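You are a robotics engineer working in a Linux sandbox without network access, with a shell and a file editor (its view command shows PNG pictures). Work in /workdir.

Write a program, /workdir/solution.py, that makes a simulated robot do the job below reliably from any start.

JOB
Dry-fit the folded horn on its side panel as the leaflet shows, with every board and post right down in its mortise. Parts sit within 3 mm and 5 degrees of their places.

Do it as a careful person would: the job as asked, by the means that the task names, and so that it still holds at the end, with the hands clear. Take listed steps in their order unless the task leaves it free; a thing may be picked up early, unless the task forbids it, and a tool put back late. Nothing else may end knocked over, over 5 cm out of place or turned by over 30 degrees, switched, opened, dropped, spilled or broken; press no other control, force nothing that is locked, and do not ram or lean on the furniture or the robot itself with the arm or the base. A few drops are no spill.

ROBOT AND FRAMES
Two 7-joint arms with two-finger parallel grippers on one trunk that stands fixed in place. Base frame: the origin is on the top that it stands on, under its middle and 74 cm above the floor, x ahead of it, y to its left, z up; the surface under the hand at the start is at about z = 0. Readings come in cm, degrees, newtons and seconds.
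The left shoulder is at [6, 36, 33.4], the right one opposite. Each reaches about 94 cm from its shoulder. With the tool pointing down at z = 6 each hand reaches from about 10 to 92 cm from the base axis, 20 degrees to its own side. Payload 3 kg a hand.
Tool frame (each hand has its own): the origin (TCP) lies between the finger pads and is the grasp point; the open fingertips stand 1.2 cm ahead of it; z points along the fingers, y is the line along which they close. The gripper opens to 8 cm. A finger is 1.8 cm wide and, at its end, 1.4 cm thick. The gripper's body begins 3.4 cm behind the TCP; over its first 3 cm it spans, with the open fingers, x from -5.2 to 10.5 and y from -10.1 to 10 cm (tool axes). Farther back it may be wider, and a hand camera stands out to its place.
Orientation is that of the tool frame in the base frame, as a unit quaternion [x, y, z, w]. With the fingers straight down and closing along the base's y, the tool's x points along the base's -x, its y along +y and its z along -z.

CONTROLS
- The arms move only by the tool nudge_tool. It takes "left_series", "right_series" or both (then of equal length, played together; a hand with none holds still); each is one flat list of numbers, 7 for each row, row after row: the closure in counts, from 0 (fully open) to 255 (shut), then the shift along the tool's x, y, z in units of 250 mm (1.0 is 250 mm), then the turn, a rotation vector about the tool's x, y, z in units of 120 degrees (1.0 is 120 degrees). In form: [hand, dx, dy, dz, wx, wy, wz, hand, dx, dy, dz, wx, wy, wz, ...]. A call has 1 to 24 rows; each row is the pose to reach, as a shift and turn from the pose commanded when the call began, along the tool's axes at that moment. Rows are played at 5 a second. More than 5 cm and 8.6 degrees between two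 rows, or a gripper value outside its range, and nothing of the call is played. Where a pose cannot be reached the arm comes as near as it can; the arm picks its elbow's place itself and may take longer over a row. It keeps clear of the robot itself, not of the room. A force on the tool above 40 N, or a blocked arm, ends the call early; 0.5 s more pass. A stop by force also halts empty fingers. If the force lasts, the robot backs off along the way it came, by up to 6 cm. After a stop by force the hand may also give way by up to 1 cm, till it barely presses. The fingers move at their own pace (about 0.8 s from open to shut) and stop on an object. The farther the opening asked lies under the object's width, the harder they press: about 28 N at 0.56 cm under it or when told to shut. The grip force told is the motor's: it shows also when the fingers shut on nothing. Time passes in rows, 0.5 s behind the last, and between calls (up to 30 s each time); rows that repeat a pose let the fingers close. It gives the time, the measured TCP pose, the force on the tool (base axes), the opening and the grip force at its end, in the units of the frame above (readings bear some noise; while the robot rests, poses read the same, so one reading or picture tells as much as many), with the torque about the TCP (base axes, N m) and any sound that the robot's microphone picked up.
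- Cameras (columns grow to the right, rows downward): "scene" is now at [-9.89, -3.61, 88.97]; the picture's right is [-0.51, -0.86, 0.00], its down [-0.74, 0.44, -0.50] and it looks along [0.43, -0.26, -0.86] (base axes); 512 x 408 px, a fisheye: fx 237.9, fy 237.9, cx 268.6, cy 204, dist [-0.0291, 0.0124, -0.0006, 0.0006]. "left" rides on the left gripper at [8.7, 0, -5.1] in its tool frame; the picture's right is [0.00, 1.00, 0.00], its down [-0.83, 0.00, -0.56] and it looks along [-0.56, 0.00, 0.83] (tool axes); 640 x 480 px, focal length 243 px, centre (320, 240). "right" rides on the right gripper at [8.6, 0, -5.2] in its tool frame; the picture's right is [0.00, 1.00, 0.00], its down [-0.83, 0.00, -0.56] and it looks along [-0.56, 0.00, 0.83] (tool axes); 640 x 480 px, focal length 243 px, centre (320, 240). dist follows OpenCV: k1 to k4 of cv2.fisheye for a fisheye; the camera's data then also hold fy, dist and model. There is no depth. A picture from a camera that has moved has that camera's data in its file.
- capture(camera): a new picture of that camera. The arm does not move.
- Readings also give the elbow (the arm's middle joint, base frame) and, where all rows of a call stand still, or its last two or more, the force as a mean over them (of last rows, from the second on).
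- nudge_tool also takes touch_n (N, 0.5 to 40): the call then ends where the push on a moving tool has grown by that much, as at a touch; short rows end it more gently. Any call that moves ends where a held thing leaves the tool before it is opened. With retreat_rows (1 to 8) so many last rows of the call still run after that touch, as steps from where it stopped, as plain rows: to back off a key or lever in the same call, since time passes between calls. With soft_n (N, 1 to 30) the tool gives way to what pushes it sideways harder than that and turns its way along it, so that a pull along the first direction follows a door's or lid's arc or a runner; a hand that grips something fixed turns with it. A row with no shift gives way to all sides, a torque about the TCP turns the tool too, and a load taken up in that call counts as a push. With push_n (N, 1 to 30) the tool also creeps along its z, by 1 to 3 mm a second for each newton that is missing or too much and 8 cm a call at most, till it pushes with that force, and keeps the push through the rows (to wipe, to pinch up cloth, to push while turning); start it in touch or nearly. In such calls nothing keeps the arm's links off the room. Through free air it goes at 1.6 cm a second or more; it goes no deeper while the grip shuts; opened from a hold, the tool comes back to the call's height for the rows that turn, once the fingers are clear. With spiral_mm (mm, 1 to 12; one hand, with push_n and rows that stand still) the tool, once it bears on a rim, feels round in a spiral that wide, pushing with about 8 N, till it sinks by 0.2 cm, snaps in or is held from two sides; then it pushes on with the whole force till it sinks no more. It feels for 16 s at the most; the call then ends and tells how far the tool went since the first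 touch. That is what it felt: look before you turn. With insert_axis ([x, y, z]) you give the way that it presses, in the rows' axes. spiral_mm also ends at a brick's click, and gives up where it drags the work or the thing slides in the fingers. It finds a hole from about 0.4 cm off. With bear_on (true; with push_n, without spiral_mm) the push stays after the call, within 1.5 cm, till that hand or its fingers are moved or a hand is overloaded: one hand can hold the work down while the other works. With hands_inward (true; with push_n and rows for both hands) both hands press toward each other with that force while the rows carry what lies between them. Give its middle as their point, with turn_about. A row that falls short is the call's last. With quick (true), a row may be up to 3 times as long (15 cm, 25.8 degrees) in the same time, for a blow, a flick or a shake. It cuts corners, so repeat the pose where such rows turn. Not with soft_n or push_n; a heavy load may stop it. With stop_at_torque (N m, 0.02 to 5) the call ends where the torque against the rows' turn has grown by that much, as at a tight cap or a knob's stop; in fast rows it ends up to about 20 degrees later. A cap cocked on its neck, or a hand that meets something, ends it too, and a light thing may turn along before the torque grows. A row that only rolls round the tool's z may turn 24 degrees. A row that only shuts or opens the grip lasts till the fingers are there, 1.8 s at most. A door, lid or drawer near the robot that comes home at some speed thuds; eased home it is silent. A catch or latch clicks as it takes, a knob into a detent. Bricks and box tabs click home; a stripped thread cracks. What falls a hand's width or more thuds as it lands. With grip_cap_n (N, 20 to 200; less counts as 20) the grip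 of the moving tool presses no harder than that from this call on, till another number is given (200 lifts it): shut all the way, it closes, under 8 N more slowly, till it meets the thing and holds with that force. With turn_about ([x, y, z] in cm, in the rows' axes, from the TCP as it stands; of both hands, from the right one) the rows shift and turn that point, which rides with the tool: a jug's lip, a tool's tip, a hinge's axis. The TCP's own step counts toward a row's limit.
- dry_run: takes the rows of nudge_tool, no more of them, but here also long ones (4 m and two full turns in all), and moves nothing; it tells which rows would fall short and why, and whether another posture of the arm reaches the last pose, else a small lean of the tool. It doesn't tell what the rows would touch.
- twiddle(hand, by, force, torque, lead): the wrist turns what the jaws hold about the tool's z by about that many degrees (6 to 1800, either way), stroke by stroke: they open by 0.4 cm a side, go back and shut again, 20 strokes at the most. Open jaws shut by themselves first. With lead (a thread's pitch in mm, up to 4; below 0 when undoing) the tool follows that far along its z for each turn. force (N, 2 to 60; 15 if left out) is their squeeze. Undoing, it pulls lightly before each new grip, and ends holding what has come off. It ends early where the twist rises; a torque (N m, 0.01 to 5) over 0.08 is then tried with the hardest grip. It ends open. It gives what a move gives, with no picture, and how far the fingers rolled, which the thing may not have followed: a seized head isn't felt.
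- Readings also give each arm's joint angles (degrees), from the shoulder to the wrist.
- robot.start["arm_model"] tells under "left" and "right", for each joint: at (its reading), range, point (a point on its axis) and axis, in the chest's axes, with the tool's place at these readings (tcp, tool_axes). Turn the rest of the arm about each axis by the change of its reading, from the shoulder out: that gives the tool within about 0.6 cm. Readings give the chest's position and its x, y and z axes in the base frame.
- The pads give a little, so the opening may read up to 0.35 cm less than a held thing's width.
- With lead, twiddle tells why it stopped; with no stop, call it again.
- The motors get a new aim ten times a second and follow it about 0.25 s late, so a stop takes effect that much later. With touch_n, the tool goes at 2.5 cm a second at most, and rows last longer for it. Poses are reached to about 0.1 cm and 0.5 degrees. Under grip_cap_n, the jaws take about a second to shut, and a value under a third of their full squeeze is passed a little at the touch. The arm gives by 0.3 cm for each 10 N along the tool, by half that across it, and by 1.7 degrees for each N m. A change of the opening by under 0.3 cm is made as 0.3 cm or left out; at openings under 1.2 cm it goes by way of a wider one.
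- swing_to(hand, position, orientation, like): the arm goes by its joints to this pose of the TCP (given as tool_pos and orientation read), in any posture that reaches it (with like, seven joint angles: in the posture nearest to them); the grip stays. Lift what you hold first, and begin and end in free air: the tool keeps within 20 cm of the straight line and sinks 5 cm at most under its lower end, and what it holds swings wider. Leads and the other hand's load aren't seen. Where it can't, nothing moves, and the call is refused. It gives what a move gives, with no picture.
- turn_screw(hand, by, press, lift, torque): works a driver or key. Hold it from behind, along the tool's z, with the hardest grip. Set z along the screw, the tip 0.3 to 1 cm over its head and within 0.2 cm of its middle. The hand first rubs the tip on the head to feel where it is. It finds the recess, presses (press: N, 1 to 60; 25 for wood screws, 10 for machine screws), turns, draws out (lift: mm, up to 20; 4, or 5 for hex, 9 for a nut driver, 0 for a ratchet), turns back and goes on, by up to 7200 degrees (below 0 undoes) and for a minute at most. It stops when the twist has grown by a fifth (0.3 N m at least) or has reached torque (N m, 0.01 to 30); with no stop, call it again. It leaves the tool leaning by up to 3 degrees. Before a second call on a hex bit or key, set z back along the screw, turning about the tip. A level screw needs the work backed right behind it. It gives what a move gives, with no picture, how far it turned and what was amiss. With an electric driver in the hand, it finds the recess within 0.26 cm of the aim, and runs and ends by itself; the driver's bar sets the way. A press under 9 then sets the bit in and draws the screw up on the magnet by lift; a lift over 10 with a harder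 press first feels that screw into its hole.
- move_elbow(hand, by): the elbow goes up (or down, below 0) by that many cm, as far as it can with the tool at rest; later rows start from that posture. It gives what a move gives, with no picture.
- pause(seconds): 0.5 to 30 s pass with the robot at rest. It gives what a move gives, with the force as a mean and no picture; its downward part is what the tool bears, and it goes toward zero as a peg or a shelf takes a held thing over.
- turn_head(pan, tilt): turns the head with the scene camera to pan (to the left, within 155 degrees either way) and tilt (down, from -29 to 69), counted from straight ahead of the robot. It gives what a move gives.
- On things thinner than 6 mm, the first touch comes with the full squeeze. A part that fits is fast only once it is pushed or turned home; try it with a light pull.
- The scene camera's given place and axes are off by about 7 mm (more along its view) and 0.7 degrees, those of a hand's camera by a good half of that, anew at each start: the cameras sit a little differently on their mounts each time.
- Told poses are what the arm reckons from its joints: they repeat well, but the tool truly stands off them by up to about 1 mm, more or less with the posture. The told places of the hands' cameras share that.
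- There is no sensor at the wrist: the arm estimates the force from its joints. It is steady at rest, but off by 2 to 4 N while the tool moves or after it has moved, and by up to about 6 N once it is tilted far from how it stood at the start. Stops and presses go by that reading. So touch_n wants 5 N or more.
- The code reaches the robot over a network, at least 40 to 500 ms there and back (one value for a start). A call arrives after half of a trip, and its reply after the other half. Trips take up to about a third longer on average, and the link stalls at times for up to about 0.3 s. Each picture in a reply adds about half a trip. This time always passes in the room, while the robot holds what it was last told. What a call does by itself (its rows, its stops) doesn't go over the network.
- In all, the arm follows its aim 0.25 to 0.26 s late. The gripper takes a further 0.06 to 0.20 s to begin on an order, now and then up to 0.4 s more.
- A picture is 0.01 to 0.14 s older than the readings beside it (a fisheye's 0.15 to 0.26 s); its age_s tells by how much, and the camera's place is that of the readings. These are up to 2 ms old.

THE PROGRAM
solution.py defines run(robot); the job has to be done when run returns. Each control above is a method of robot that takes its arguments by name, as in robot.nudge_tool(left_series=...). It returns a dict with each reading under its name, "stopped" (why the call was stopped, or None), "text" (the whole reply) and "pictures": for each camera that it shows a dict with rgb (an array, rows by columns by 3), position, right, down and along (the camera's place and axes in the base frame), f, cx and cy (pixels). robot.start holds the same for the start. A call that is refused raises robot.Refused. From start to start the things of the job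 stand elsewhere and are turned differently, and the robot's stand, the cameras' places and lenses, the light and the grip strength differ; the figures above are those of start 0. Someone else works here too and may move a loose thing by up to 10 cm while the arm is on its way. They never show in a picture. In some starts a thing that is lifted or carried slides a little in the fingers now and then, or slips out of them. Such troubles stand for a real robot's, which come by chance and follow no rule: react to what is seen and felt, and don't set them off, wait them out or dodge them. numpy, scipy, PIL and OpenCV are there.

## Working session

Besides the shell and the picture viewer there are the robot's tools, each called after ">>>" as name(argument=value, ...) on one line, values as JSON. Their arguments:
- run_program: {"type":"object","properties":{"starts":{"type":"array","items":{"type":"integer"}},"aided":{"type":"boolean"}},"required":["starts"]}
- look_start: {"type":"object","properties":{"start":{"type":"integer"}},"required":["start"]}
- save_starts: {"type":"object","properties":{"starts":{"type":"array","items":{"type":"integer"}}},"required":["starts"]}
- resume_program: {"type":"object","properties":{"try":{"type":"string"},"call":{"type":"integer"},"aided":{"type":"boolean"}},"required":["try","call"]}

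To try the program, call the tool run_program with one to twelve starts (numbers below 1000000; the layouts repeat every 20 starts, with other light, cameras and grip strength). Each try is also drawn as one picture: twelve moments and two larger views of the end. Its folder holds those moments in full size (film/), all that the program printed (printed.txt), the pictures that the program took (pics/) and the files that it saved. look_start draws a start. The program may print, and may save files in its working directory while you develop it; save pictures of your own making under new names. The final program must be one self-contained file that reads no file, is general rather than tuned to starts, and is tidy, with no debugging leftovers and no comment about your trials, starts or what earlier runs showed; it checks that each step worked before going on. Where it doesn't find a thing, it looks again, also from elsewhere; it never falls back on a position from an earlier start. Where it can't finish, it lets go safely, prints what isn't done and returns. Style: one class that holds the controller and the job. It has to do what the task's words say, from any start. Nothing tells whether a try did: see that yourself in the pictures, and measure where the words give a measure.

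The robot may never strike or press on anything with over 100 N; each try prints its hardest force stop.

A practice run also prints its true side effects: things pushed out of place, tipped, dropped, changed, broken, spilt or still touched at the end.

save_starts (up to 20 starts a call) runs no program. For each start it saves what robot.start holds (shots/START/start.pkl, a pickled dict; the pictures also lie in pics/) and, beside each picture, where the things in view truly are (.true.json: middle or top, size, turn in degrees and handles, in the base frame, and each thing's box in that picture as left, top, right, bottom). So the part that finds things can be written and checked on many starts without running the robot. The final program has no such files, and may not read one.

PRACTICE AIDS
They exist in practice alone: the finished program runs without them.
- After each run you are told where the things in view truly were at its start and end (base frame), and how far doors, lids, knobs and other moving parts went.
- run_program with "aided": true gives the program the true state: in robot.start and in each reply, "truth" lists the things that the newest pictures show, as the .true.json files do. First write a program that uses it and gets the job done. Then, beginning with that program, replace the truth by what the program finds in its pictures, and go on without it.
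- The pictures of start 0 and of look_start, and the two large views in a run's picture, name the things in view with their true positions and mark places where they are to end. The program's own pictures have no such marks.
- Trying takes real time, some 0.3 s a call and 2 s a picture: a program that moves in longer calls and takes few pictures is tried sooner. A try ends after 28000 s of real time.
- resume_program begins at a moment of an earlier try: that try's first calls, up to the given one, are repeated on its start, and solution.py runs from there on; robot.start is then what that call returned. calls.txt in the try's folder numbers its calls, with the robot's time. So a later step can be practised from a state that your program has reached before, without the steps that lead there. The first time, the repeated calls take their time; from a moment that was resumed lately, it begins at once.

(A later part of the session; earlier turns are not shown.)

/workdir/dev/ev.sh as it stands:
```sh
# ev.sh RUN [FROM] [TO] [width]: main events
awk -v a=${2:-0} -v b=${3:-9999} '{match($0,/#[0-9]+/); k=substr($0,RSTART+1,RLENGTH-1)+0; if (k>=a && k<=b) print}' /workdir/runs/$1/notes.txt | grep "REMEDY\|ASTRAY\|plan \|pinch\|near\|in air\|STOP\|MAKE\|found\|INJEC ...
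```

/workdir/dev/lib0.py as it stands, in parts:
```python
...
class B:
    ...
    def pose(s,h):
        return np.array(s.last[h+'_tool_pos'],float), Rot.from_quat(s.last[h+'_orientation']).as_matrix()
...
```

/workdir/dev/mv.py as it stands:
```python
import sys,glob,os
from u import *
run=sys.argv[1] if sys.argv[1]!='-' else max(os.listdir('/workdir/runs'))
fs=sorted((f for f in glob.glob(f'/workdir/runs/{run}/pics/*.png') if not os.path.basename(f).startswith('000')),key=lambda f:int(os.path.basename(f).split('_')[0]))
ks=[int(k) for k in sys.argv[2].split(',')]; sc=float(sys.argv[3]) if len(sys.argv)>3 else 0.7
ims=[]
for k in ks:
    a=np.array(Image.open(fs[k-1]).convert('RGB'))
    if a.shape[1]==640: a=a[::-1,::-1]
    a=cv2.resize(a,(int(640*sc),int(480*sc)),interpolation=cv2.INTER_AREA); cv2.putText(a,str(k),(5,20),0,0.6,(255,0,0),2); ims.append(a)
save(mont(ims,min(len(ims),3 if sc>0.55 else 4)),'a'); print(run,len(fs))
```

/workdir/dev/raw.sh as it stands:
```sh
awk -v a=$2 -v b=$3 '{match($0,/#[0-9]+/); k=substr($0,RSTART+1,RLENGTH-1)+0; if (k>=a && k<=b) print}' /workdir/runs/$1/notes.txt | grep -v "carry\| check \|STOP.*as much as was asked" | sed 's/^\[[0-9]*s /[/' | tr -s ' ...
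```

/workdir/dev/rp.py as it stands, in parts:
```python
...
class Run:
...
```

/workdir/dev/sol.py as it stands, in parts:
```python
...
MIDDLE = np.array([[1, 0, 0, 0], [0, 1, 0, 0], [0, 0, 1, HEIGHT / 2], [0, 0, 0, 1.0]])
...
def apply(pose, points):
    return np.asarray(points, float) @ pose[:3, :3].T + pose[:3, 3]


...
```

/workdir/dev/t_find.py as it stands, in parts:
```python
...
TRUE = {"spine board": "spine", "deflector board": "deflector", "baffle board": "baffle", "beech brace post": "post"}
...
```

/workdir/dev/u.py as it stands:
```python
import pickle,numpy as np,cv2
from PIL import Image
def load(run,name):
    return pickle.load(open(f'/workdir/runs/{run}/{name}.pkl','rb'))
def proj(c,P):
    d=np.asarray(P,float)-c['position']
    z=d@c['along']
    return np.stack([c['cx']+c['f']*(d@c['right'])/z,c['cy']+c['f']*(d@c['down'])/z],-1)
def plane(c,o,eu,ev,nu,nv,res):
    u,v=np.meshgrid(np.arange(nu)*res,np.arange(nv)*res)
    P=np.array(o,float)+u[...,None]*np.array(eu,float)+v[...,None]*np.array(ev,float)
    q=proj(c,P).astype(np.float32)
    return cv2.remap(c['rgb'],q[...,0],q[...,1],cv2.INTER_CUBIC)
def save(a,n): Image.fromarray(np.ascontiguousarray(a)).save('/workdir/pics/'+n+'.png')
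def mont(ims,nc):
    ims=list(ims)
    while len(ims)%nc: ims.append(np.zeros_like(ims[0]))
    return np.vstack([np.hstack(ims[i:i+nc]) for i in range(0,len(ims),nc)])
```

>>> run_program(starts=[60,61,62,63,64,71], aided=true)

```text
start 60: the program ran to its end; ended at 823 s after 448 calls; force stops 0; side effects: none; picture: runs/029_start60/film.png
truly, at the start (base frame, cm): spine board middle [39.0, 11.4, 5.0], turned 0.0 degrees; long divider middle [39.0, 4.2, 5.0], turned 0.0 degrees; medium divider middle [39.0, -48.2, 5.0], turned 0.0 degrees; short divider middle [34.0, -44.6, 5.0], turned 0.0 degrees; deflector board middle [34.0, 0.6, 5.0], turned 0.0 degrees; baffle board middle [39.0, -51.8, 5.0], turned 0.0 degrees; end board middle [39.0, 7.8, 5.0], turned 0.0 degrees; end board middle [39.0, -55.4, 5.0], turned 0.0 degrees; beech brace post middle [46.0, 0.6, 5.0], turned 90.0 degrees; beech brace post middle [46.0, -44.6, 5.0], turned 90.0 degrees; leaflet middle [62.9, -22.7, 13.3], turned -89.0 degrees; mortised side panel middle [39.0, -22.0, 0.8], turned -90.0 degrees; ceramic resistor middle [47.5, 26.0, 1.5], turned -90.0 degrees; ceramic resistor middle [41.8, 26.0, 1.5], turned -90.0 degrees; red capacitor middle [47.6, 34.0, 2.5], turned -90.0 degrees; yellow capacitor middle [41.8, 34.0, 2.2], turned -90.0 degrees
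truly, at the end (base frame, cm): spine board middle [48.9, -22.0, 5.3], turned 90.0 degrees; long divider middle [38.0, -16.1, 5.3], turned 0.0 degrees; medium divider middle [41.3, -20.0, 5.3], turned 5.0 degrees; short divider middle [35.5, -25.6, 5.3], turned 5.0 degrees; deflector board middle [45.1, -32.2, 5.3], turned 45.0 degrees; baffle board middle [29.2, -17.7, 5.3], turned -90.0 degrees; end board middle [39.1, -8.2, 5.3], turned 0.0 degrees; end board middle [39.0, -35.9, 5.3], turned 0.0 degrees; beech brace post middle [33.5, -31.0, 5.3], turned 90.0 degrees; beech brace post middle [42.6, -12.1, 5.3], turned 88.0 degrees; crossover board middle [39.0, 57.0, 2.7], turned -90.0 degrees; leaflet middle [63.8, 57.0, 13.3], turned -90.0 degrees; large copper coil middle [47.0, 79.0, 1.3], turned 90.0 degrees
All boards and posts are down in their mortises.
[181s #30] INJECT long divider 15

start 61: the program ran to its end; ended at 677 s after 382 calls; force stops 0; side effects: none; picture: runs/029_start61/film.png
truly, at the start (base frame, cm): spine board middle [34.0, 11.4, 5.0], turned 0.0 degrees; long divider middle [34.0, 4.2, 5.0], turned 0.0 degrees; medium divider middle [34.0, -48.2, 5.0], turned 0.0 degrees; short divider middle [29.0, -44.6, 5.0], turned 0.0 degrees; deflector board middle [29.0, 0.6, 5.0], turned 0.0 degrees; baffle board middle [34.0, -51.8, 5.0], turned 0.0 degrees; end board middle [34.0, 7.8, 5.0], turned 0.0 degrees; end board middle [34.0, -55.4, 5.0], turned 0.0 degrees; beech brace post middle [41.0, 0.6, 5.0], turned 90.0 degrees; beech brace post middle [41.0, -44.6, 5.0], turned 90.0 degrees; leaflet middle [59.3, -29.3, 13.3], turned -89.0 degrees; mortised side panel middle [34.0, -22.0, 0.8], turned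 -90.0 degrees; ceramic resistor middle [42.5, 26.0, 1.5], turned -90.0 degrees; ceramic resistor middle [36.8, 26.0, 1.5], turned -90.0 degrees; red capacitor middle [42.6, 34.0, 2.5], turned -90.0 degrees; terminal plug middle [31.1, 26.0, 1.7], turned -90.0 degrees
truly, at the end (base frame, cm): spine board middle [43.8, -22.0, 5.3], turned 90.0 degrees; long divider middle [32.8, -16.1, 5.3], turned 0.0 degrees; medium divider middle [36.2, -19.9, 5.3], turned 5.0 degrees; short divider middle [30.4, -25.6, 5.3], turned 5.0 degrees; deflector board middle [40.1, -32.1, 5.3], turned 45.0 degrees; baffle board middle [30.7, -48.1, 1.7], turned 10.0 degrees; end board middle [34.0, 7.8, 5.0], turned 0.0 degrees; end board middle [34.0, -55.4, 5.0], turned 0.0 degrees; beech brace post middle [28.5, -31.0, 5.3], turned 92.0 degrees; beech brace post middle [37.5, -12.1, 5.3], turned 88.0 degrees; leaflet middle [58.8, 57.0, 13.3], turned -90.0 degrees; crossover board middle [34.0, 57.0, 2.7], turned -90.0 degrees; large copper coil middle [42.0, 79.0, 1.3], turned 90.0 degrees
Stopped: no way was found to go on. Not fitted: baffle, end board, end board.
[375s #67] INJECT baffle 9

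start 62: the program ran to its end; ended at 2161 s after 1051 calls; force stops 2, the hardest at 40 N; side effects: none; picture: runs/029_start62/film.png
truly, at the start (base frame, cm): spine board middle [29.0, 16.4, 5.0], turned 0.0 degrees; long divider middle [29.0, 9.2, 5.0], turned 0.0 degrees; medium divider middle [29.0, -43.2, 5.0], turned 0.0 degrees; short divider middle [24.0, -39.6, 5.0], turned 0.0 degrees; deflector board middle [24.0, 5.6, 5.0], turned 0.0 degrees; baffle board middle [29.0, -46.8, 5.0], turned 0.0 degrees; end board middle [29.0, 12.8, 5.0], turned 0.0 degrees; end board middle [29.0, -50.4, 5.0], turned 0.0 degrees; beech brace post middle [36.0, 5.6, 5.0], turned 90.0 degrees; beech brace post middle [36.0, -39.6, 5.0], turned 90.0 degrees; leaflet middle [54.3, -14.0, 13.3], turned -90.0 degrees; mortised side panel middle [29.0, -17.0, 0.8], turned -90.0 degrees; ceramic resistor middle [37.5, 31.0, 1.5], turned -90.0 degrees; red capacitor middle [37.6, 39.0, 2.5], turned -90.0 degrees; ceramic resistor middle [31.8, 31.0, 1.5], turned -90.0 degrees; yellow capacitor middle [31.8, 39.0, 2.2], turned -90.0 degrees
truly, at the end (base frame, cm): spine board middle [38.9, -17.0, 5.3], turned 90.0 degrees; long divider middle [27.9, -11.0, 5.3], turned 0.0 degrees; medium divider middle [31.3, -14.9, 5.3], turned 5.0 degrees; short divider middle [25.5, -20.6, 5.3], turned -175.0 degrees; deflector board middle [35.2, -27.1, 5.3], turned 45.0 degrees; baffle board middle [19.2, -12.7, 5.3], turned -90.0 degrees; end board middle [29.0, -30.9, 5.3], turned 0.0 degrees; end board middle [29.0, -3.1, 5.3], turned 0.0 degrees; beech brace post middle [23.5, -26.0, 5.3], turned 90.0 degrees; beech brace post middle [32.5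, -7.1, 5.3], turned 90.0 degrees; leaflet middle [53.8, 62.0, 13.3], turned -90.0 degrees; crossover board middle [29.0, 62.0, 2.7], turned -90.0 degrees; red capacitor middle [37.6, 39.0, 2.5], turned -90.0 degrees; yellow capacitor middle [31.8, 39.0, 2.2], turned -90.0 degrees; large copper coil middle [37.0, 84.0, 1.3], turned 90.0 degrees
All boards and posts are down in their mortises.
[166s #30] INJECT long divider 15

start 63: the program ran to its end; ended at 648 s after 397 calls; force stops 0; side effects: none; picture: runs/029_start63/film.png
truly, at the start (base frame, cm): spine board middle [39.0, 26.4, 5.0], turned 0.0 degrees; long divider middle [39.0, 19.2, 5.0], turned 0.0 degrees; medium divider middle [39.0, -33.2, 5.0], turned 0.0 degrees; short divider middle [34.0, -29.6, 5.0], turned 0.0 degrees; deflector board middle [34.0, 15.6, 5.0], turned 0.0 degrees; baffle board middle [39.0, -36.8, 5.0], turned 0.0 degrees; end board middle [39.0, 22.8, 5.0], turned 0.0 degrees; end board middle [39.0, -40.4, 5.0], turned 0.0 degrees; beech brace post middle [46.0, 15.6, 5.0], turned 90.0 degrees; beech brace post middle [46.0, -29.6, 5.0], turned 90.0 degrees; leaflet middle [63.8, -5.1, 13.3], turned -93.0 degrees; ceramic resistor middle [47.5, 41.0, 1.5], turned -90.0 degrees; ceramic resistor middle [41.8, 41.0, 1.5], turned -90.0 degrees; mortised side panel middle [39.0, -7.0, 0.8], turned -90.0 degrees; terminal plug middle [36.1, 41.0, 1.7], turned -90.0 degrees; red capacitor middle [47.6, 49.0, 2.5], turned -90.0 degrees
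truly, at the end (base frame, cm): spine board middle [48.9, -7.0, 5.3], turned 90.0 degrees; long divider middle [38.0, -1.0, 5.3], turned 0.0 degrees; medium divider middle [41.3, -4.9, 5.3], turned 5.0 degrees; short divider middle [35.6, -10.6, 5.3], turned 5.0 degrees; deflector board middle [45.2, -17.1, 5.3], turned 46.0 degrees; baffle board middle [29.2, -2.7, 5.3], turned -90.0 degrees; end board middle [39.0, 6.9, 5.3], turned 0.0 degrees; end board middle [39.1, -20.8, 5.3], turned 0.0 degrees; beech brace post middle [33.5, -16.0, 5.3], turned 91.0 degrees; beech brace post middle [42.5, 2.9, 5.3], turned 90.0 degrees; blue capacitor middle [36.0, 49.0, 2.0], turned -90.0 degrees; yellow capacitor middle [41.8, 49.0, 2.2], turned -90.0 degrees; crossover board middle [39.0, 72.0, 2.7], turned -90.0 degrees; cartridge fuse middle [30.3, 49.0, 1.8], turned -90.0 degrees; red capacitor middle [47.6, 49.0, 2.5], turned -90.0 degrees; leaflet middle [63.8, 72.0, 13.3], turned -90.0 degrees
All boards and posts are down in their mortises.
[126s #24] INJECT spine 18

start 64: the program ran to its end; ended at 554 s after 365 calls; force stops 0; side effects: none; picture: runs/029_start64/film.png
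truly, at the start (base frame, cm): spine board middle [39.0, 6.4, 5.0], turned 0.0 degrees; long divider middle [39.0, -0.8, 5.0], turned 0.0 degrees; medium divider middle [39.0, -53.2, 5.0], turned 0.0 degrees; short divider middle [34.0, -49.6, 5.0], turned 0.0 degrees; deflector board middle [34.0, -4.4, 5.0], turned 0.0 degrees; baffle board middle [39.0, -56.8, 5.0], turned 0.0 degrees; end board middle [39.0, 2.8, 5.0], turned 0.0 degrees; end board middle [39.0, -60.4, 5.0], turned 0.0 degrees; beech brace post middle [46.0, -4.4, 5.0], turned 90.0 degrees; beech brace post middle [46.0, -49.6, 5.0], turned 90.0 degrees; leaflet middle [63.0, -30.2, 13.3], turned -89.0 degrees; mortised side panel middle [39.0, -27.0, 0.8], turned -90.0 degrees; red capacitor middle [47.6, 29.0, 2.5], turned -90.0 degrees; yellow capacitor middle [41.9, 29.0, 2.2], turned -90.0 degrees
truly, at the end (base frame, cm): spine board middle [48.9, -27.0, 5.3], turned 90.0 degrees; long divider middle [37.9, -21.0, 5.3], turned 0.0 degrees; medium divider middle [41.3, -24.9, 5.3], turned 5.0 degrees; short divider middle [35.5, -30.6, 5.3], turned 5.0 degrees; deflector board middle [45.2, -37.0, 5.3], turned 45.0 degrees; baffle board middle [29.1, -22.7, 5.3], turned -90.0 degrees; end board middle [39.0, -13.2, 5.3], turned 0.0 degrees; end board middle [39.0, -40.8, 5.3], turned 0.0 degrees; beech brace post middle [33.5, -36.0, 5.3], turned 91.0 degrees; beech brace post middle [42.5, -17.1, 5.3], turned 89.0 degrees; crossover board middle [39.0, 52.0, 2.7], turned -90.0 degrees; large copper coil middle [47.0, 74.0, 1.3], turned 90.0 degrees; leaflet middle [63.9, 52.0, 13.3], turned -90.0 degrees
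All boards and posts are down in their mortises.
[114s #24] INJECT spine 4

start 71: the program ran to its end; ended at 1837 s after 1073 calls; force stops 0; side effects: none; picture: runs/029_start71/film.png
truly, at the start (base frame, cm): spine board middle [29.0, 26.4, 5.0], turned 0.0 degrees; long divider middle [29.0, 19.2, 5.0], turned 0.0 degrees; medium divider middle [29.0, -33.2, 5.0], turned 0.0 degrees; short divider middle [24.0, -29.6, 5.0], turned 0.0 degrees; deflector board middle [24.0, 15.6, 5.0], turned 0.0 degrees; baffle board middle [29.0, -36.8, 5.0], turned 0.0 degrees; end board middle [29.0, 22.8, 5.0], turned 0.0 degrees; end board middle [29.0, -40.4, 5.0], turned 0.0 degrees; beech brace post middle [36.0, 15.6, 5.0], turned 90.0 degrees; beech brace post middle [36.0, -29.6, 5.0], turned 90.0 degrees; leaflet middle [54.4, -15.7, 13.3], turned -89.0 degrees; ceramic resistor middle [37.5, 41.0, 1.5], turned -90.0 degrees; mortised side panel middle [29.0, -7.0, 0.8], turned -90.0 degrees; red capacitor middle [37.6, 49.0, 2.5], turned -90.0 degrees
truly, at the end (base frame, cm): spine board middle [38.9, -7.1, 5.3], turned -90.0 degrees; long divider middle [28.0, -1.1, 5.3], turned 180.0 degrees; medium divider middle [31.3, -4.9, 5.3], turned 5.0 degrees; short divider middle [25.5, -10.6, 5.3], turned 5.0 degrees; deflector board middle [35.1, -17.1, 5.3], turned 44.0 degrees; baffle board middle [29.0, -36.8, 5.0], turned 0.0 degrees; end board middle [29.0, 22.8, 5.0], turned 0.0 degrees; end board middle [29.0, -40.4, 5.0], turned 0.0 degrees; beech brace post middle [35.1, 11.2, 2.3], turned 179.0 degrees; beech brace post middle [32.5, 2.9, 5.3], turned 89.0 degrees; leaflet middle [53.9, 72.0, 13.3], turned -90.0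 degrees; red capacitor middle [37.6, 49.0, 2.5], turned -90.0 degrees; yellow capacitor middle [31.9, 49.0, 2.2], turned -90.0 degrees; crossover board middle [29.0, 72.0, 2.7], turned -90.0 degrees; blue capacitor middle [26.0, 49.0, 2.0], turned -90.0 degrees; cartridge fuse middle [20.3, 49.0, 1.8], turned -90.0 degrees
Stopped: no way was found to go on. Not fitted: post, baffle, end board, end board.
[120s #24] INJECT spine 15
```

```bash
cd /workdir/dev; ./ev.sh 029_start61 67; echo; ./ev.sh 029_start71 24 | grep -v "plan \|^. .*found" | cut -c1-100| head -70; grep -h -B1 "in air" ../runs/029*/notes.txt | cut -c1-100
```

```text
[#67] plan baffle right (180, 180, (0.0), 0, 2.7)
[#67] INJECT baffle 9
[#67] STOP right fly INJECTED DROP
[#67] ASTRAY
[#78] found baffle [ -3.14 -26.15 0.16 -169.64 -0.01 90.4 ] 0.95
[#90] found baffle [ -3.08 -26.13 0.19 10.34 -0.05 89.95] 0.96
[#101] found baffle [ -3.08 -26.24 0.1 -169.5 0.56 91.25] 0.81
[#112] found baffle [ -3.13 -26.11 0.11 -169.66 -0.18 90.24] 0.87
[#124] found baffle [ -3.08 -26.14 0.18 -169.69 0.15 89.95] 0.95

[#24] INJECT spine 15
[#24] STOP right fly INJECTED DROP
[#24] ASTRAY
[#35] found long divider [ -0.17 31. 1.02 -178.69 0.13 90.59] 0.96
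[#35] found spine [ 8.57 18.47 1.24 32.46 0.13 100.68] 0.94
[#35] found end board [ -0.07 34.58 0.16 179.72 0.17 91.02] 0.98
[#35] REMEDY spine ('pinch', 'left', (-1.0), (4.0), (1.0), (1.0))
[#35] pinch spine left [ -1.85 11.65 2.1 -147.54 -0.13 -10.68]
[#38] near [-0.08 0.04 0.01 -0.1 -0.02 -1. ] 0.93
[#38] pinched 0.25 7.45
[#39] in air [ 0.14 0. -0.3 ] 0.78
[#69] found long divider [ -0.15 31. 1.05 -178.57 0.04 90.62] 0.95
[#69] found post [ 12.22 25.32 0.62 -159.97 89.02 -2.7 ] 0.81
[#69] found end board [ -0.05 34.57 0.19 179.81 0.07 90.73] 0.98
[#69] REMEDY long divider ('pinch', 'left', (2.0), (10.0), (1.0), (0.0))
[#69] pinch long divider left [ 7.19 31.19 1.9 -178.57 0.04 0.62]
[#72] near [-0.01 0.01 0.06 0.01 -0.15 -0.54] 0.87
[#72] pinched -0.06 7.45
[#73] in air [-0.11 0.06 -0.08] 0.84
[#89] found end board [ -0.12 34.44 0.17 179.11 0.21 89.86] 0.97
[#89] found post [ 12.14 25.34 0.65 -153.35 88.79 -176.39] 0.81
[#89] REMEDY post ('pinch', 'left', (3.0), (8.0), (-1.0), (-0.0))
[#89] pinch post left [ 9.9 24.38 1.1 23.03 1.21 -0. ]
[#92] near [ 0.03 -0.04 0.08 0. -0.57 -0.73] 0.7
[#92] pinched -0.04 1.63
[#93] in air [ 0.36 -0.4 -5.29] 0.56
[#93] ASTRAY
[#104] found end board [ -0.08 34.43 0.17 179.2 -0.11 89.88] 0.95
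[#104] found post [ 12.13 25.17 0.6 -160.71 89.37 -3.29] 0.81
[#104] REMEDY post ('pinch', 'left', (5.0), (9.0), (1.0), (0.0))
[#104] pinch post left [ 14.88 26.68 1.48 -166.13 -23.09 21.83]
[#107] near [-0.11 0.05 -0.09 -0. 0.04 0.5 ] 0.82
[#107] pinched 0.52 2.81
[#107] ASTRAY
[#118] found end board [ -0.06 34.44 0.19 179.13 0.11 89.92] 0.97
[#118] found post [ 12.06 25.21 0.77 -158.39 89.22 -0.75] 0.82
[#118] REMEDY post ('pinch', 'right', (3.0), (8.0), (-1.0), (-0.0))
[#118] pinch post right [ 9.8 24.28 1.21 22.36 0.78 -0. ]
[#121] near [-0.03 0.01 0.06 -0. -0.12 0.19] 0.81
[#121] pinched -0.06 1.67
[#122] in air [-0.7 0.4 0.7] 0.37
[#159] ASTRAY
[#170] found end board [ -0.09 34.45 0.2 179.13 0.15 89.9 ] 0.97
[#170] found post [ 5.86 18.58 0.84 -91.27 88.33 0.94] 0.91
[#170] REMEDY end board ('pinch', 'right', (3.0), (11.0), (1.0), (-0.0))
[#170] pinch end board right [ 9.36 34.3 1.08 179.13 0.15 -0.1 ]
[#173] near [-0.13 0.05 0.04 0.1 0.01 0.22] 0.97
[#173] pinched -0.28 7.45
[#174] in air [-0.09 0.06 0.19] 0.83
[#190] found post [ 5.87 18.58 0.86 -92.04 87.63 -179.87] 0.9
[#190] MAKE ROOM long divider
[#207] found post [ 5.9 18.57 0.85 -91.43 87.8 0.82] 0.85
[#207] REMEDY post ('pinch', 'right', (2.0), (5.0), (-0.0), (-1.0))
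[#207] pinch post right [ 5.8 16.14 1.35 87.75 2.2 0. ]
[#210] near [-0.1 0.01 -0.02 -0. 0.27 -0.06] 0.69
[#210] pinched -0.28 1.63
[#211] in air [-0.56 0.22 38.8 ] 0.38
[#211] ASTRAY
[#222] found post [ 6.09 18.38 0.81 -91.07 87.44 -179.62] 0.89
[#222] REMEDY post ('pinch', 'right', (2.0), (5.0), (-0.0), (-1.0))
[#222] pinch post right [ 6.03 15.96 1.32 88.55 2.56 0. ]
[#225] near [-0.11 -0.02 -0.02 -0. 0.31 -0.41] 0.73
[#225] pinched -0.38 1.67
[#226] in air [ -0.41 0.53 -11.5 ] 0.35
[#226] ASTRAY
[#237] found post [ 6.02 18.21 0.92 -93.04 87.29 178.71] 0.86
[#279] found post [ 6.03 18.27 0.85 178.88 -0.03 91.62] 0.85
[#289] found post [ 6.06 18.22 0.85 178.99 -0. 91.87] 0.88
[#300] found post [ 6.01 18.26 0.92 178.27 0.02 92.38] 0.87
[#312] found post [ 6.05 18.22 0.82 178.68 -0.02 92.27] 0.89
[269s #45]    truth [ 0.03 -0.23 -0.08] 45
[269s #45] in air [-0.07 -0.    0.65] 0.94
--
[908s #136]    truth [-0.03 -0.15  0.01] 45
[908s #136] in air [-0.06  0.26 39.12] 0.81
--
[1709s #228]    truth [-0.08 -0.01  0.01] 135
[1709s #228] in air [-0.01 -0.02  0.45] 0.82
--
[204s #39]    truth [0.01 0.01 0.05] 134
[204s #39] in air [ 0.14  0.   -0.3 ] 0.78
--
[376s #73]    truth [ 0.07  0.03 -0.04] 45
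[376s #73] in air [-0.11  0.06 -0.08] 0.84
--
[498s #93]    truth [-0.01  0.04  0.09] 45
[498s #93] in air [ 0.36 -0.4  -5.29] 0.56
--
[661s #122]    truth [ 0.7  -0.2   0.04] 43
[661s #122] in air [-0.7  0.4  0.7] 0.37
--
[901s #174]    truth [ 0.05 -0.2   0.11] 45
[901s #174] in air [-0.09  0.06  0.19] 0.83
--
[1105s #211]    truth [ 0.27 -0.18  0.02] 135
[1105s #211] in air [-0.56  0.22 38.8 ] 0.38
--
[1217s #226]    truth [-0.64 -0.09 -0.03] 135
[1217s #226] in air [ -0.41   0.53 -11.5 ] 0.35
```

```bash
cd /workdir/dev; python3 mv.py 029_start71 39,93,122,211,226,174 0.6; cp ../pics/a.png ../pics/b.png; ./ev.sh 029_start62 30 | grep -v "plan " | cut -c1-100| head -60
```

```text
029_start71 312
[#30] INJECT long divider 15
[#30] STOP right fly INJECTED DROP
[#30] ASTRAY
[#41] found long divider [ -1.02 8.09 4.41 179.66 0.03 -0.57] 0.87
[#41] found end board [18.35 2.83 3.58 89.86 -0.43 25.73] 0.69
[#41] REMEDY long divider ('take', 'left', 0, 0)
[#44] SLID long divider [-0. -0. -1.16 0. 0. -0. ]
[#58] found end board [ -0.02 -33.43 3.5 179.97 -0.05 0.33] 0.91
[#66] STOP left fly row 5 (left hand): the held thing left the tool
[#66] ASTRAY
[#77] found short divider [ -1.2 -16.8 0.44 -168.69 0.43 87.52] 0.96
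[#77] REMEDY short divider ('drag', 0)
[#77] STOP left drag row 16 (left hand): touch
[#88] found short divider [ 2.73 -16.81 0.41 11.37 -0.73 -87.65] 0.97
[#88] REMEDY short divider ('drag', 90)
[#88] STOP left drag row 11 (left hand): touch
[#99] found short divider [ 2.77 -12.82 0.49 -169.04 0.16 89.72] 0.95
[#99] REMEDY short divider ('drag', 90)
[#99] STOP left drag row 12 (left hand): touch
[#110] found short divider [ 2.81 -8.81 0.58 -168.42 -0.11 89.8 ] 0.97
[#110] REMEDY short divider ('drag', 225)
[#110] STOP left drag row 13 (left hand): touch
[#121] found short divider [ 0.25 -11.65 0.49 -172.25 -0.08 90.06] 0.95
[#121] REMEDY short divider ('drag', 45)
[#121] STOP left drag row 13 (left hand): touch
[#132] found short divider [ 3.13 -8.96 0.49 8.01 -0.14 90.29] 0.94
[#132] REMEDY short divider ('pinch', 'left', (-1.0), (-3.0), (-1.0), (-0.0))
[#132] pinch short divider left [-1.72 -9.65 1.33 8.01 -0.14 0.29]
[#135] near [-0. 0.02 0.01 -0.04 0.01 0.27] 0.93
[#135] pinched -0.04 7.45
[#136] in air [-0.06 0.26 39.12] 0.81
[#136] ASTRAY
[#147] found short divider [ 3.24 -9.17 0.53 -171.95 0.12 89.66] 0.96
[#147] REMEDY short divider ('drag', 180)
[#147] STOP left drag row 11 (left hand): touch
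[#158] found short divider [ -0.31 -9.3 0.55 -173.5 0.03 89.89] 0.96
[#158] REMEDY short divider ('drag', 225)
[#158] STOP left drag row 11 (left hand): touch
[#169] found short divider [ -2.87 -11.98 0.55 4.81 -0.04 90.27] 0.96
[#169] REMEDY short divider ('drag', 0)
[#169] STOP left drag row 11 (left hand): touch
[#180] found short divider [ 0.94 -11.99 0.53 -174.8 -0.01 89.94] 0.95
[#180] REMEDY short divider ('drag', 135)
[#180] STOP left drag row 14 (left hand): touch
[#191] found short divider [ -1.56 -9.58 0.52 -174.71 -0.04 89.78] 0.96
[#191] REMEDY short divider ('drag', 0)
[#191] STOP left drag row 12 (left hand): touch
[#191] STOP left drag row 13 (left hand): the force on the tool passed its limit at 40 N (the readin
[#202] found short divider [-0.86 -9.96 0.55 3.09 0.16 90.34] 0.95
[#202] REMEDY short divider ('drag', 0)
[#202] STOP left drag row 13 (left hand): touch
[#202] STOP left drag row 9 (left hand): the force on the tool passed its limit at 40 N (the reading
[#213] found short divider [ -0.67 -10.02 0.53 -178.01 0.15 -90. ] 0.93
[#213] REMEDY short divider ('drag', 180)
[#213] STOP left drag row 11 (left hand): touch
[#224] found short divider [ -4.65 -10.04 0.54 -0.59 -0.09 90.38] 0.96
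[#224] REMEDY short divider ('pinch', 'left', (0.0), (-3.0), (-1.0), (0.0))
[#224] pinch short divider left [ 0.54 -10.1 1.56 -0.51 11.91 0.39]
[#227] near [-0.02 -0.1 -0. 0.01 0.08 -0.31] 0.96
[#227] pinched 0.04 7.43
```

View /workdir/pics/b.png

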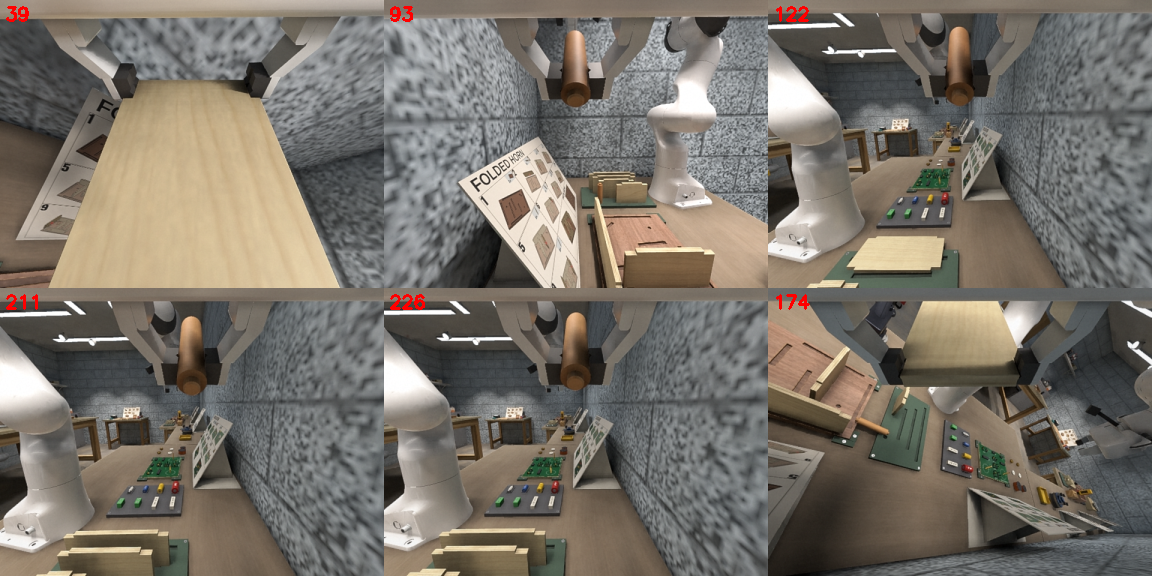

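```bash
cd /workdir/dev; python3 - <<'EOF'
from t_find import *
for run,ks in (('029_start71',(39,73,93,122,174,211,226)),('029_start62',(136,228)),('029_start60',(45,))):
    r=Run(run)
    for k in ks:
        e=r.log[k]; n,pose,_=e['load']
        T=[apply(inv(e['tool']),t['centre']) for t in e['truth'] if TRUE.get(t['name'],t['name'])==n]
        c=(pose@MIDDLE)[:3,3]
        print(run[-2:],k,n,'believed',c.round(2),'true',min(T,key=lambda t:norm(t-c)).round(2),'x axis',pose[:3,0].round(2),'z',pose[:3,2].round(2))
EOF
./raw.sh 029_start71 121 130 110;  ./raw.sh 029_start71 157 159 110; ./ev.sh 029_start71 93 93;
```

```text
71 39 spine believed [12.47 -0.01  1.02] true [12.46 -0.06  1.01] x axis [-1. -0.  0.] z [ 0. -1. -0.]
71 73 long divider believed [-7.28  0.06  0.84] true [-7.35  0.1   0.81] x axis [-1.  0.  0.] z [-0. -1.  0.]
71 93 post believed [-2.36  0.    0.36] true [-2.45 -0.01  0.32] x axis [0. 1. 0.] z [-1.  0.  0.]
71 122 post believed [-2.66 -0.62  0.33] true [-2.7   0.08  0.54] x axis [0.   1.   0.02] z [-1.  0. -0.]
71 174 end board believed [-9.46  0.03  0.57] true [-9.5  -0.08  0.77] x axis [-1.  0. -0.] z [-0.   -1.   -0.01]
71 211 post believed [-2.17 -0.28  0.15] true [-2.19 -0.01  0.34] x axis [0.01 1.   0.02] z [-1.    0.01 -0.  ]
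71 226 post believed [-2.46  0.67 -0.01] true [-2.43  0.03  0.08] x axis [0.01 1.   0.  ] z [-1.    0.01  0.  ]
62 136 short divider believed [-4.94 -0.02  0.8 ] true [-4.97 -0.01  0.95] x axis [ 1. -0.  0.] z [ 0.  1. -0.]
62 228 short divider believed [4.84 0.01 2.06] true [4.91 0.   2.09] x axis [-0.98  0.   -0.21] z [-0. -1.  0.]
60 45 long divider believed [-7.13 -0.    0.56] true [-7.16  0.08  0.79] x axis [-1.   -0.01  0.  ] z [ 0.01 -1.    0.  ]
[#121] near [-0.03 0.01 0.06 -0. -0.12 0.19] 0.81
[#121] pinched -0.06 1.67
[#122] truth [ 0.7 -0.2 0.04] 43
[#122] in air [-0.7 0.4 0.7] 0.37
[#123] in hand [-0.14 0.02 -0.01 -0.08 0.93] 0.41
[#123] plan post left (90, 180, 0, 0, 2.7)
[#124] truth [ 0.08 0.27 -0.42] 2
[#124] in hand [ 0.13 -0.02 -0.34 -0.01 -1.24] 0.68
[#124] moved post [ 0. 0.13 -0.33 0. 0. 1.24]
[#124] mortise [-0. -0.06 0. -0.02] 0.94
[#125] truth [ 0.07 0.28 -0.13] 3
[#125] in hand [ 0.11 -0.02 -0.33 -0.01 -1.13] 0.66
[#125] moved post [ 0. -0.01 0.01 0. 0. -0.11]
[#126] truth [ 0.06 0.18 -0.09] 4
[#126] in hand [ 0.08 -0.04 -0.31 -0.02 -0.63] 0.6
[#126] moved post [-0. -0.12 0.02 0. 0. -1.13]
[#126] insert 0 0 [-0.1 -0.01 0.27 -0.19 0.41 -0.85] [-4.1, -2.2, 2.5]
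[#127] truth [ 0.08 0.2 -0.11] 4
[#127] in hand [ 0.1 -0.03 -0.32 -0. -0.39] 0.63
[#127] moved post [ 0. -0. -0.01 -0. 0. -0. ]
[#128] truth [ 0.11 0.17 -0.07] 4
[#128] in hand [ 0.09 -0.03 -0.27 0.01 0.29] 0.49
[#128] moved post [ 0. 0. 0.05 -0. 0. -0. ]
[#128] insert -0.2 0 [-0.2 -0.02 0.27 0.13 -0.32 -0.12] [-1.5, -0.5, 2.3]
[#129] truth [ 0.01 0.24 -0.08] 4
[#129] in hand [ 0.09 -0.04 -0.28 0.01 0.24] 0.56
[#130] truth [ 0. 0.21 -0.1 ] 4
[#130] in hand [ 0.08 -0.03 -0.25 0.03 1.05] 0.6
[#130] moved post [-0. -0.11 0.03 0. 0. -1.05]
[#130] insert 0.2 0 [ 0.19 -0.12 0.78 0.14 0. -0.69] [-1.5, -0.5, -1.7]
[#157] truth [0.04 0.15 0.12] 7
[#157] in hand [ 0.04 -0.04 0.09 0.13 11.46] 0.57
[#157] moved post [0. 0.1 0. 0. 0. 0.94]
[#158] truth [0.05 0.14 0.19] 7
[#158] in hand [ 0.02 -0.05 0.14 0.25 12.4 ] 0.58
[#158] moved post [-0. -0.1 0. 0. 0. -0.94]
[#158] insert 0.6 0 [ 0.54 -0.1 0.57 0.14 -0. -1.31] [-1.3, -0.7, 0.5]
[#159] truth [0.03 0.19 0.14] 7
[#159] in hand [ 0.03 -0.05 0.12 0.12 12.1 ] 0.53
[#159] moved post [0. 0.03 0. 0. 0. 0.3 ]
[#159] ASTRAY
[#159] tuck left [-109.7 28.6 134. 166.5 -18.4 30. -47.8] [ 33.3 -21.4 0. 166. 19.8 30.4 -73.8] [-0.04 0.04 -0
[#93] in air [ 0.36 -0.4 -5.29] 0.56
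[#93] ASTRAY
```

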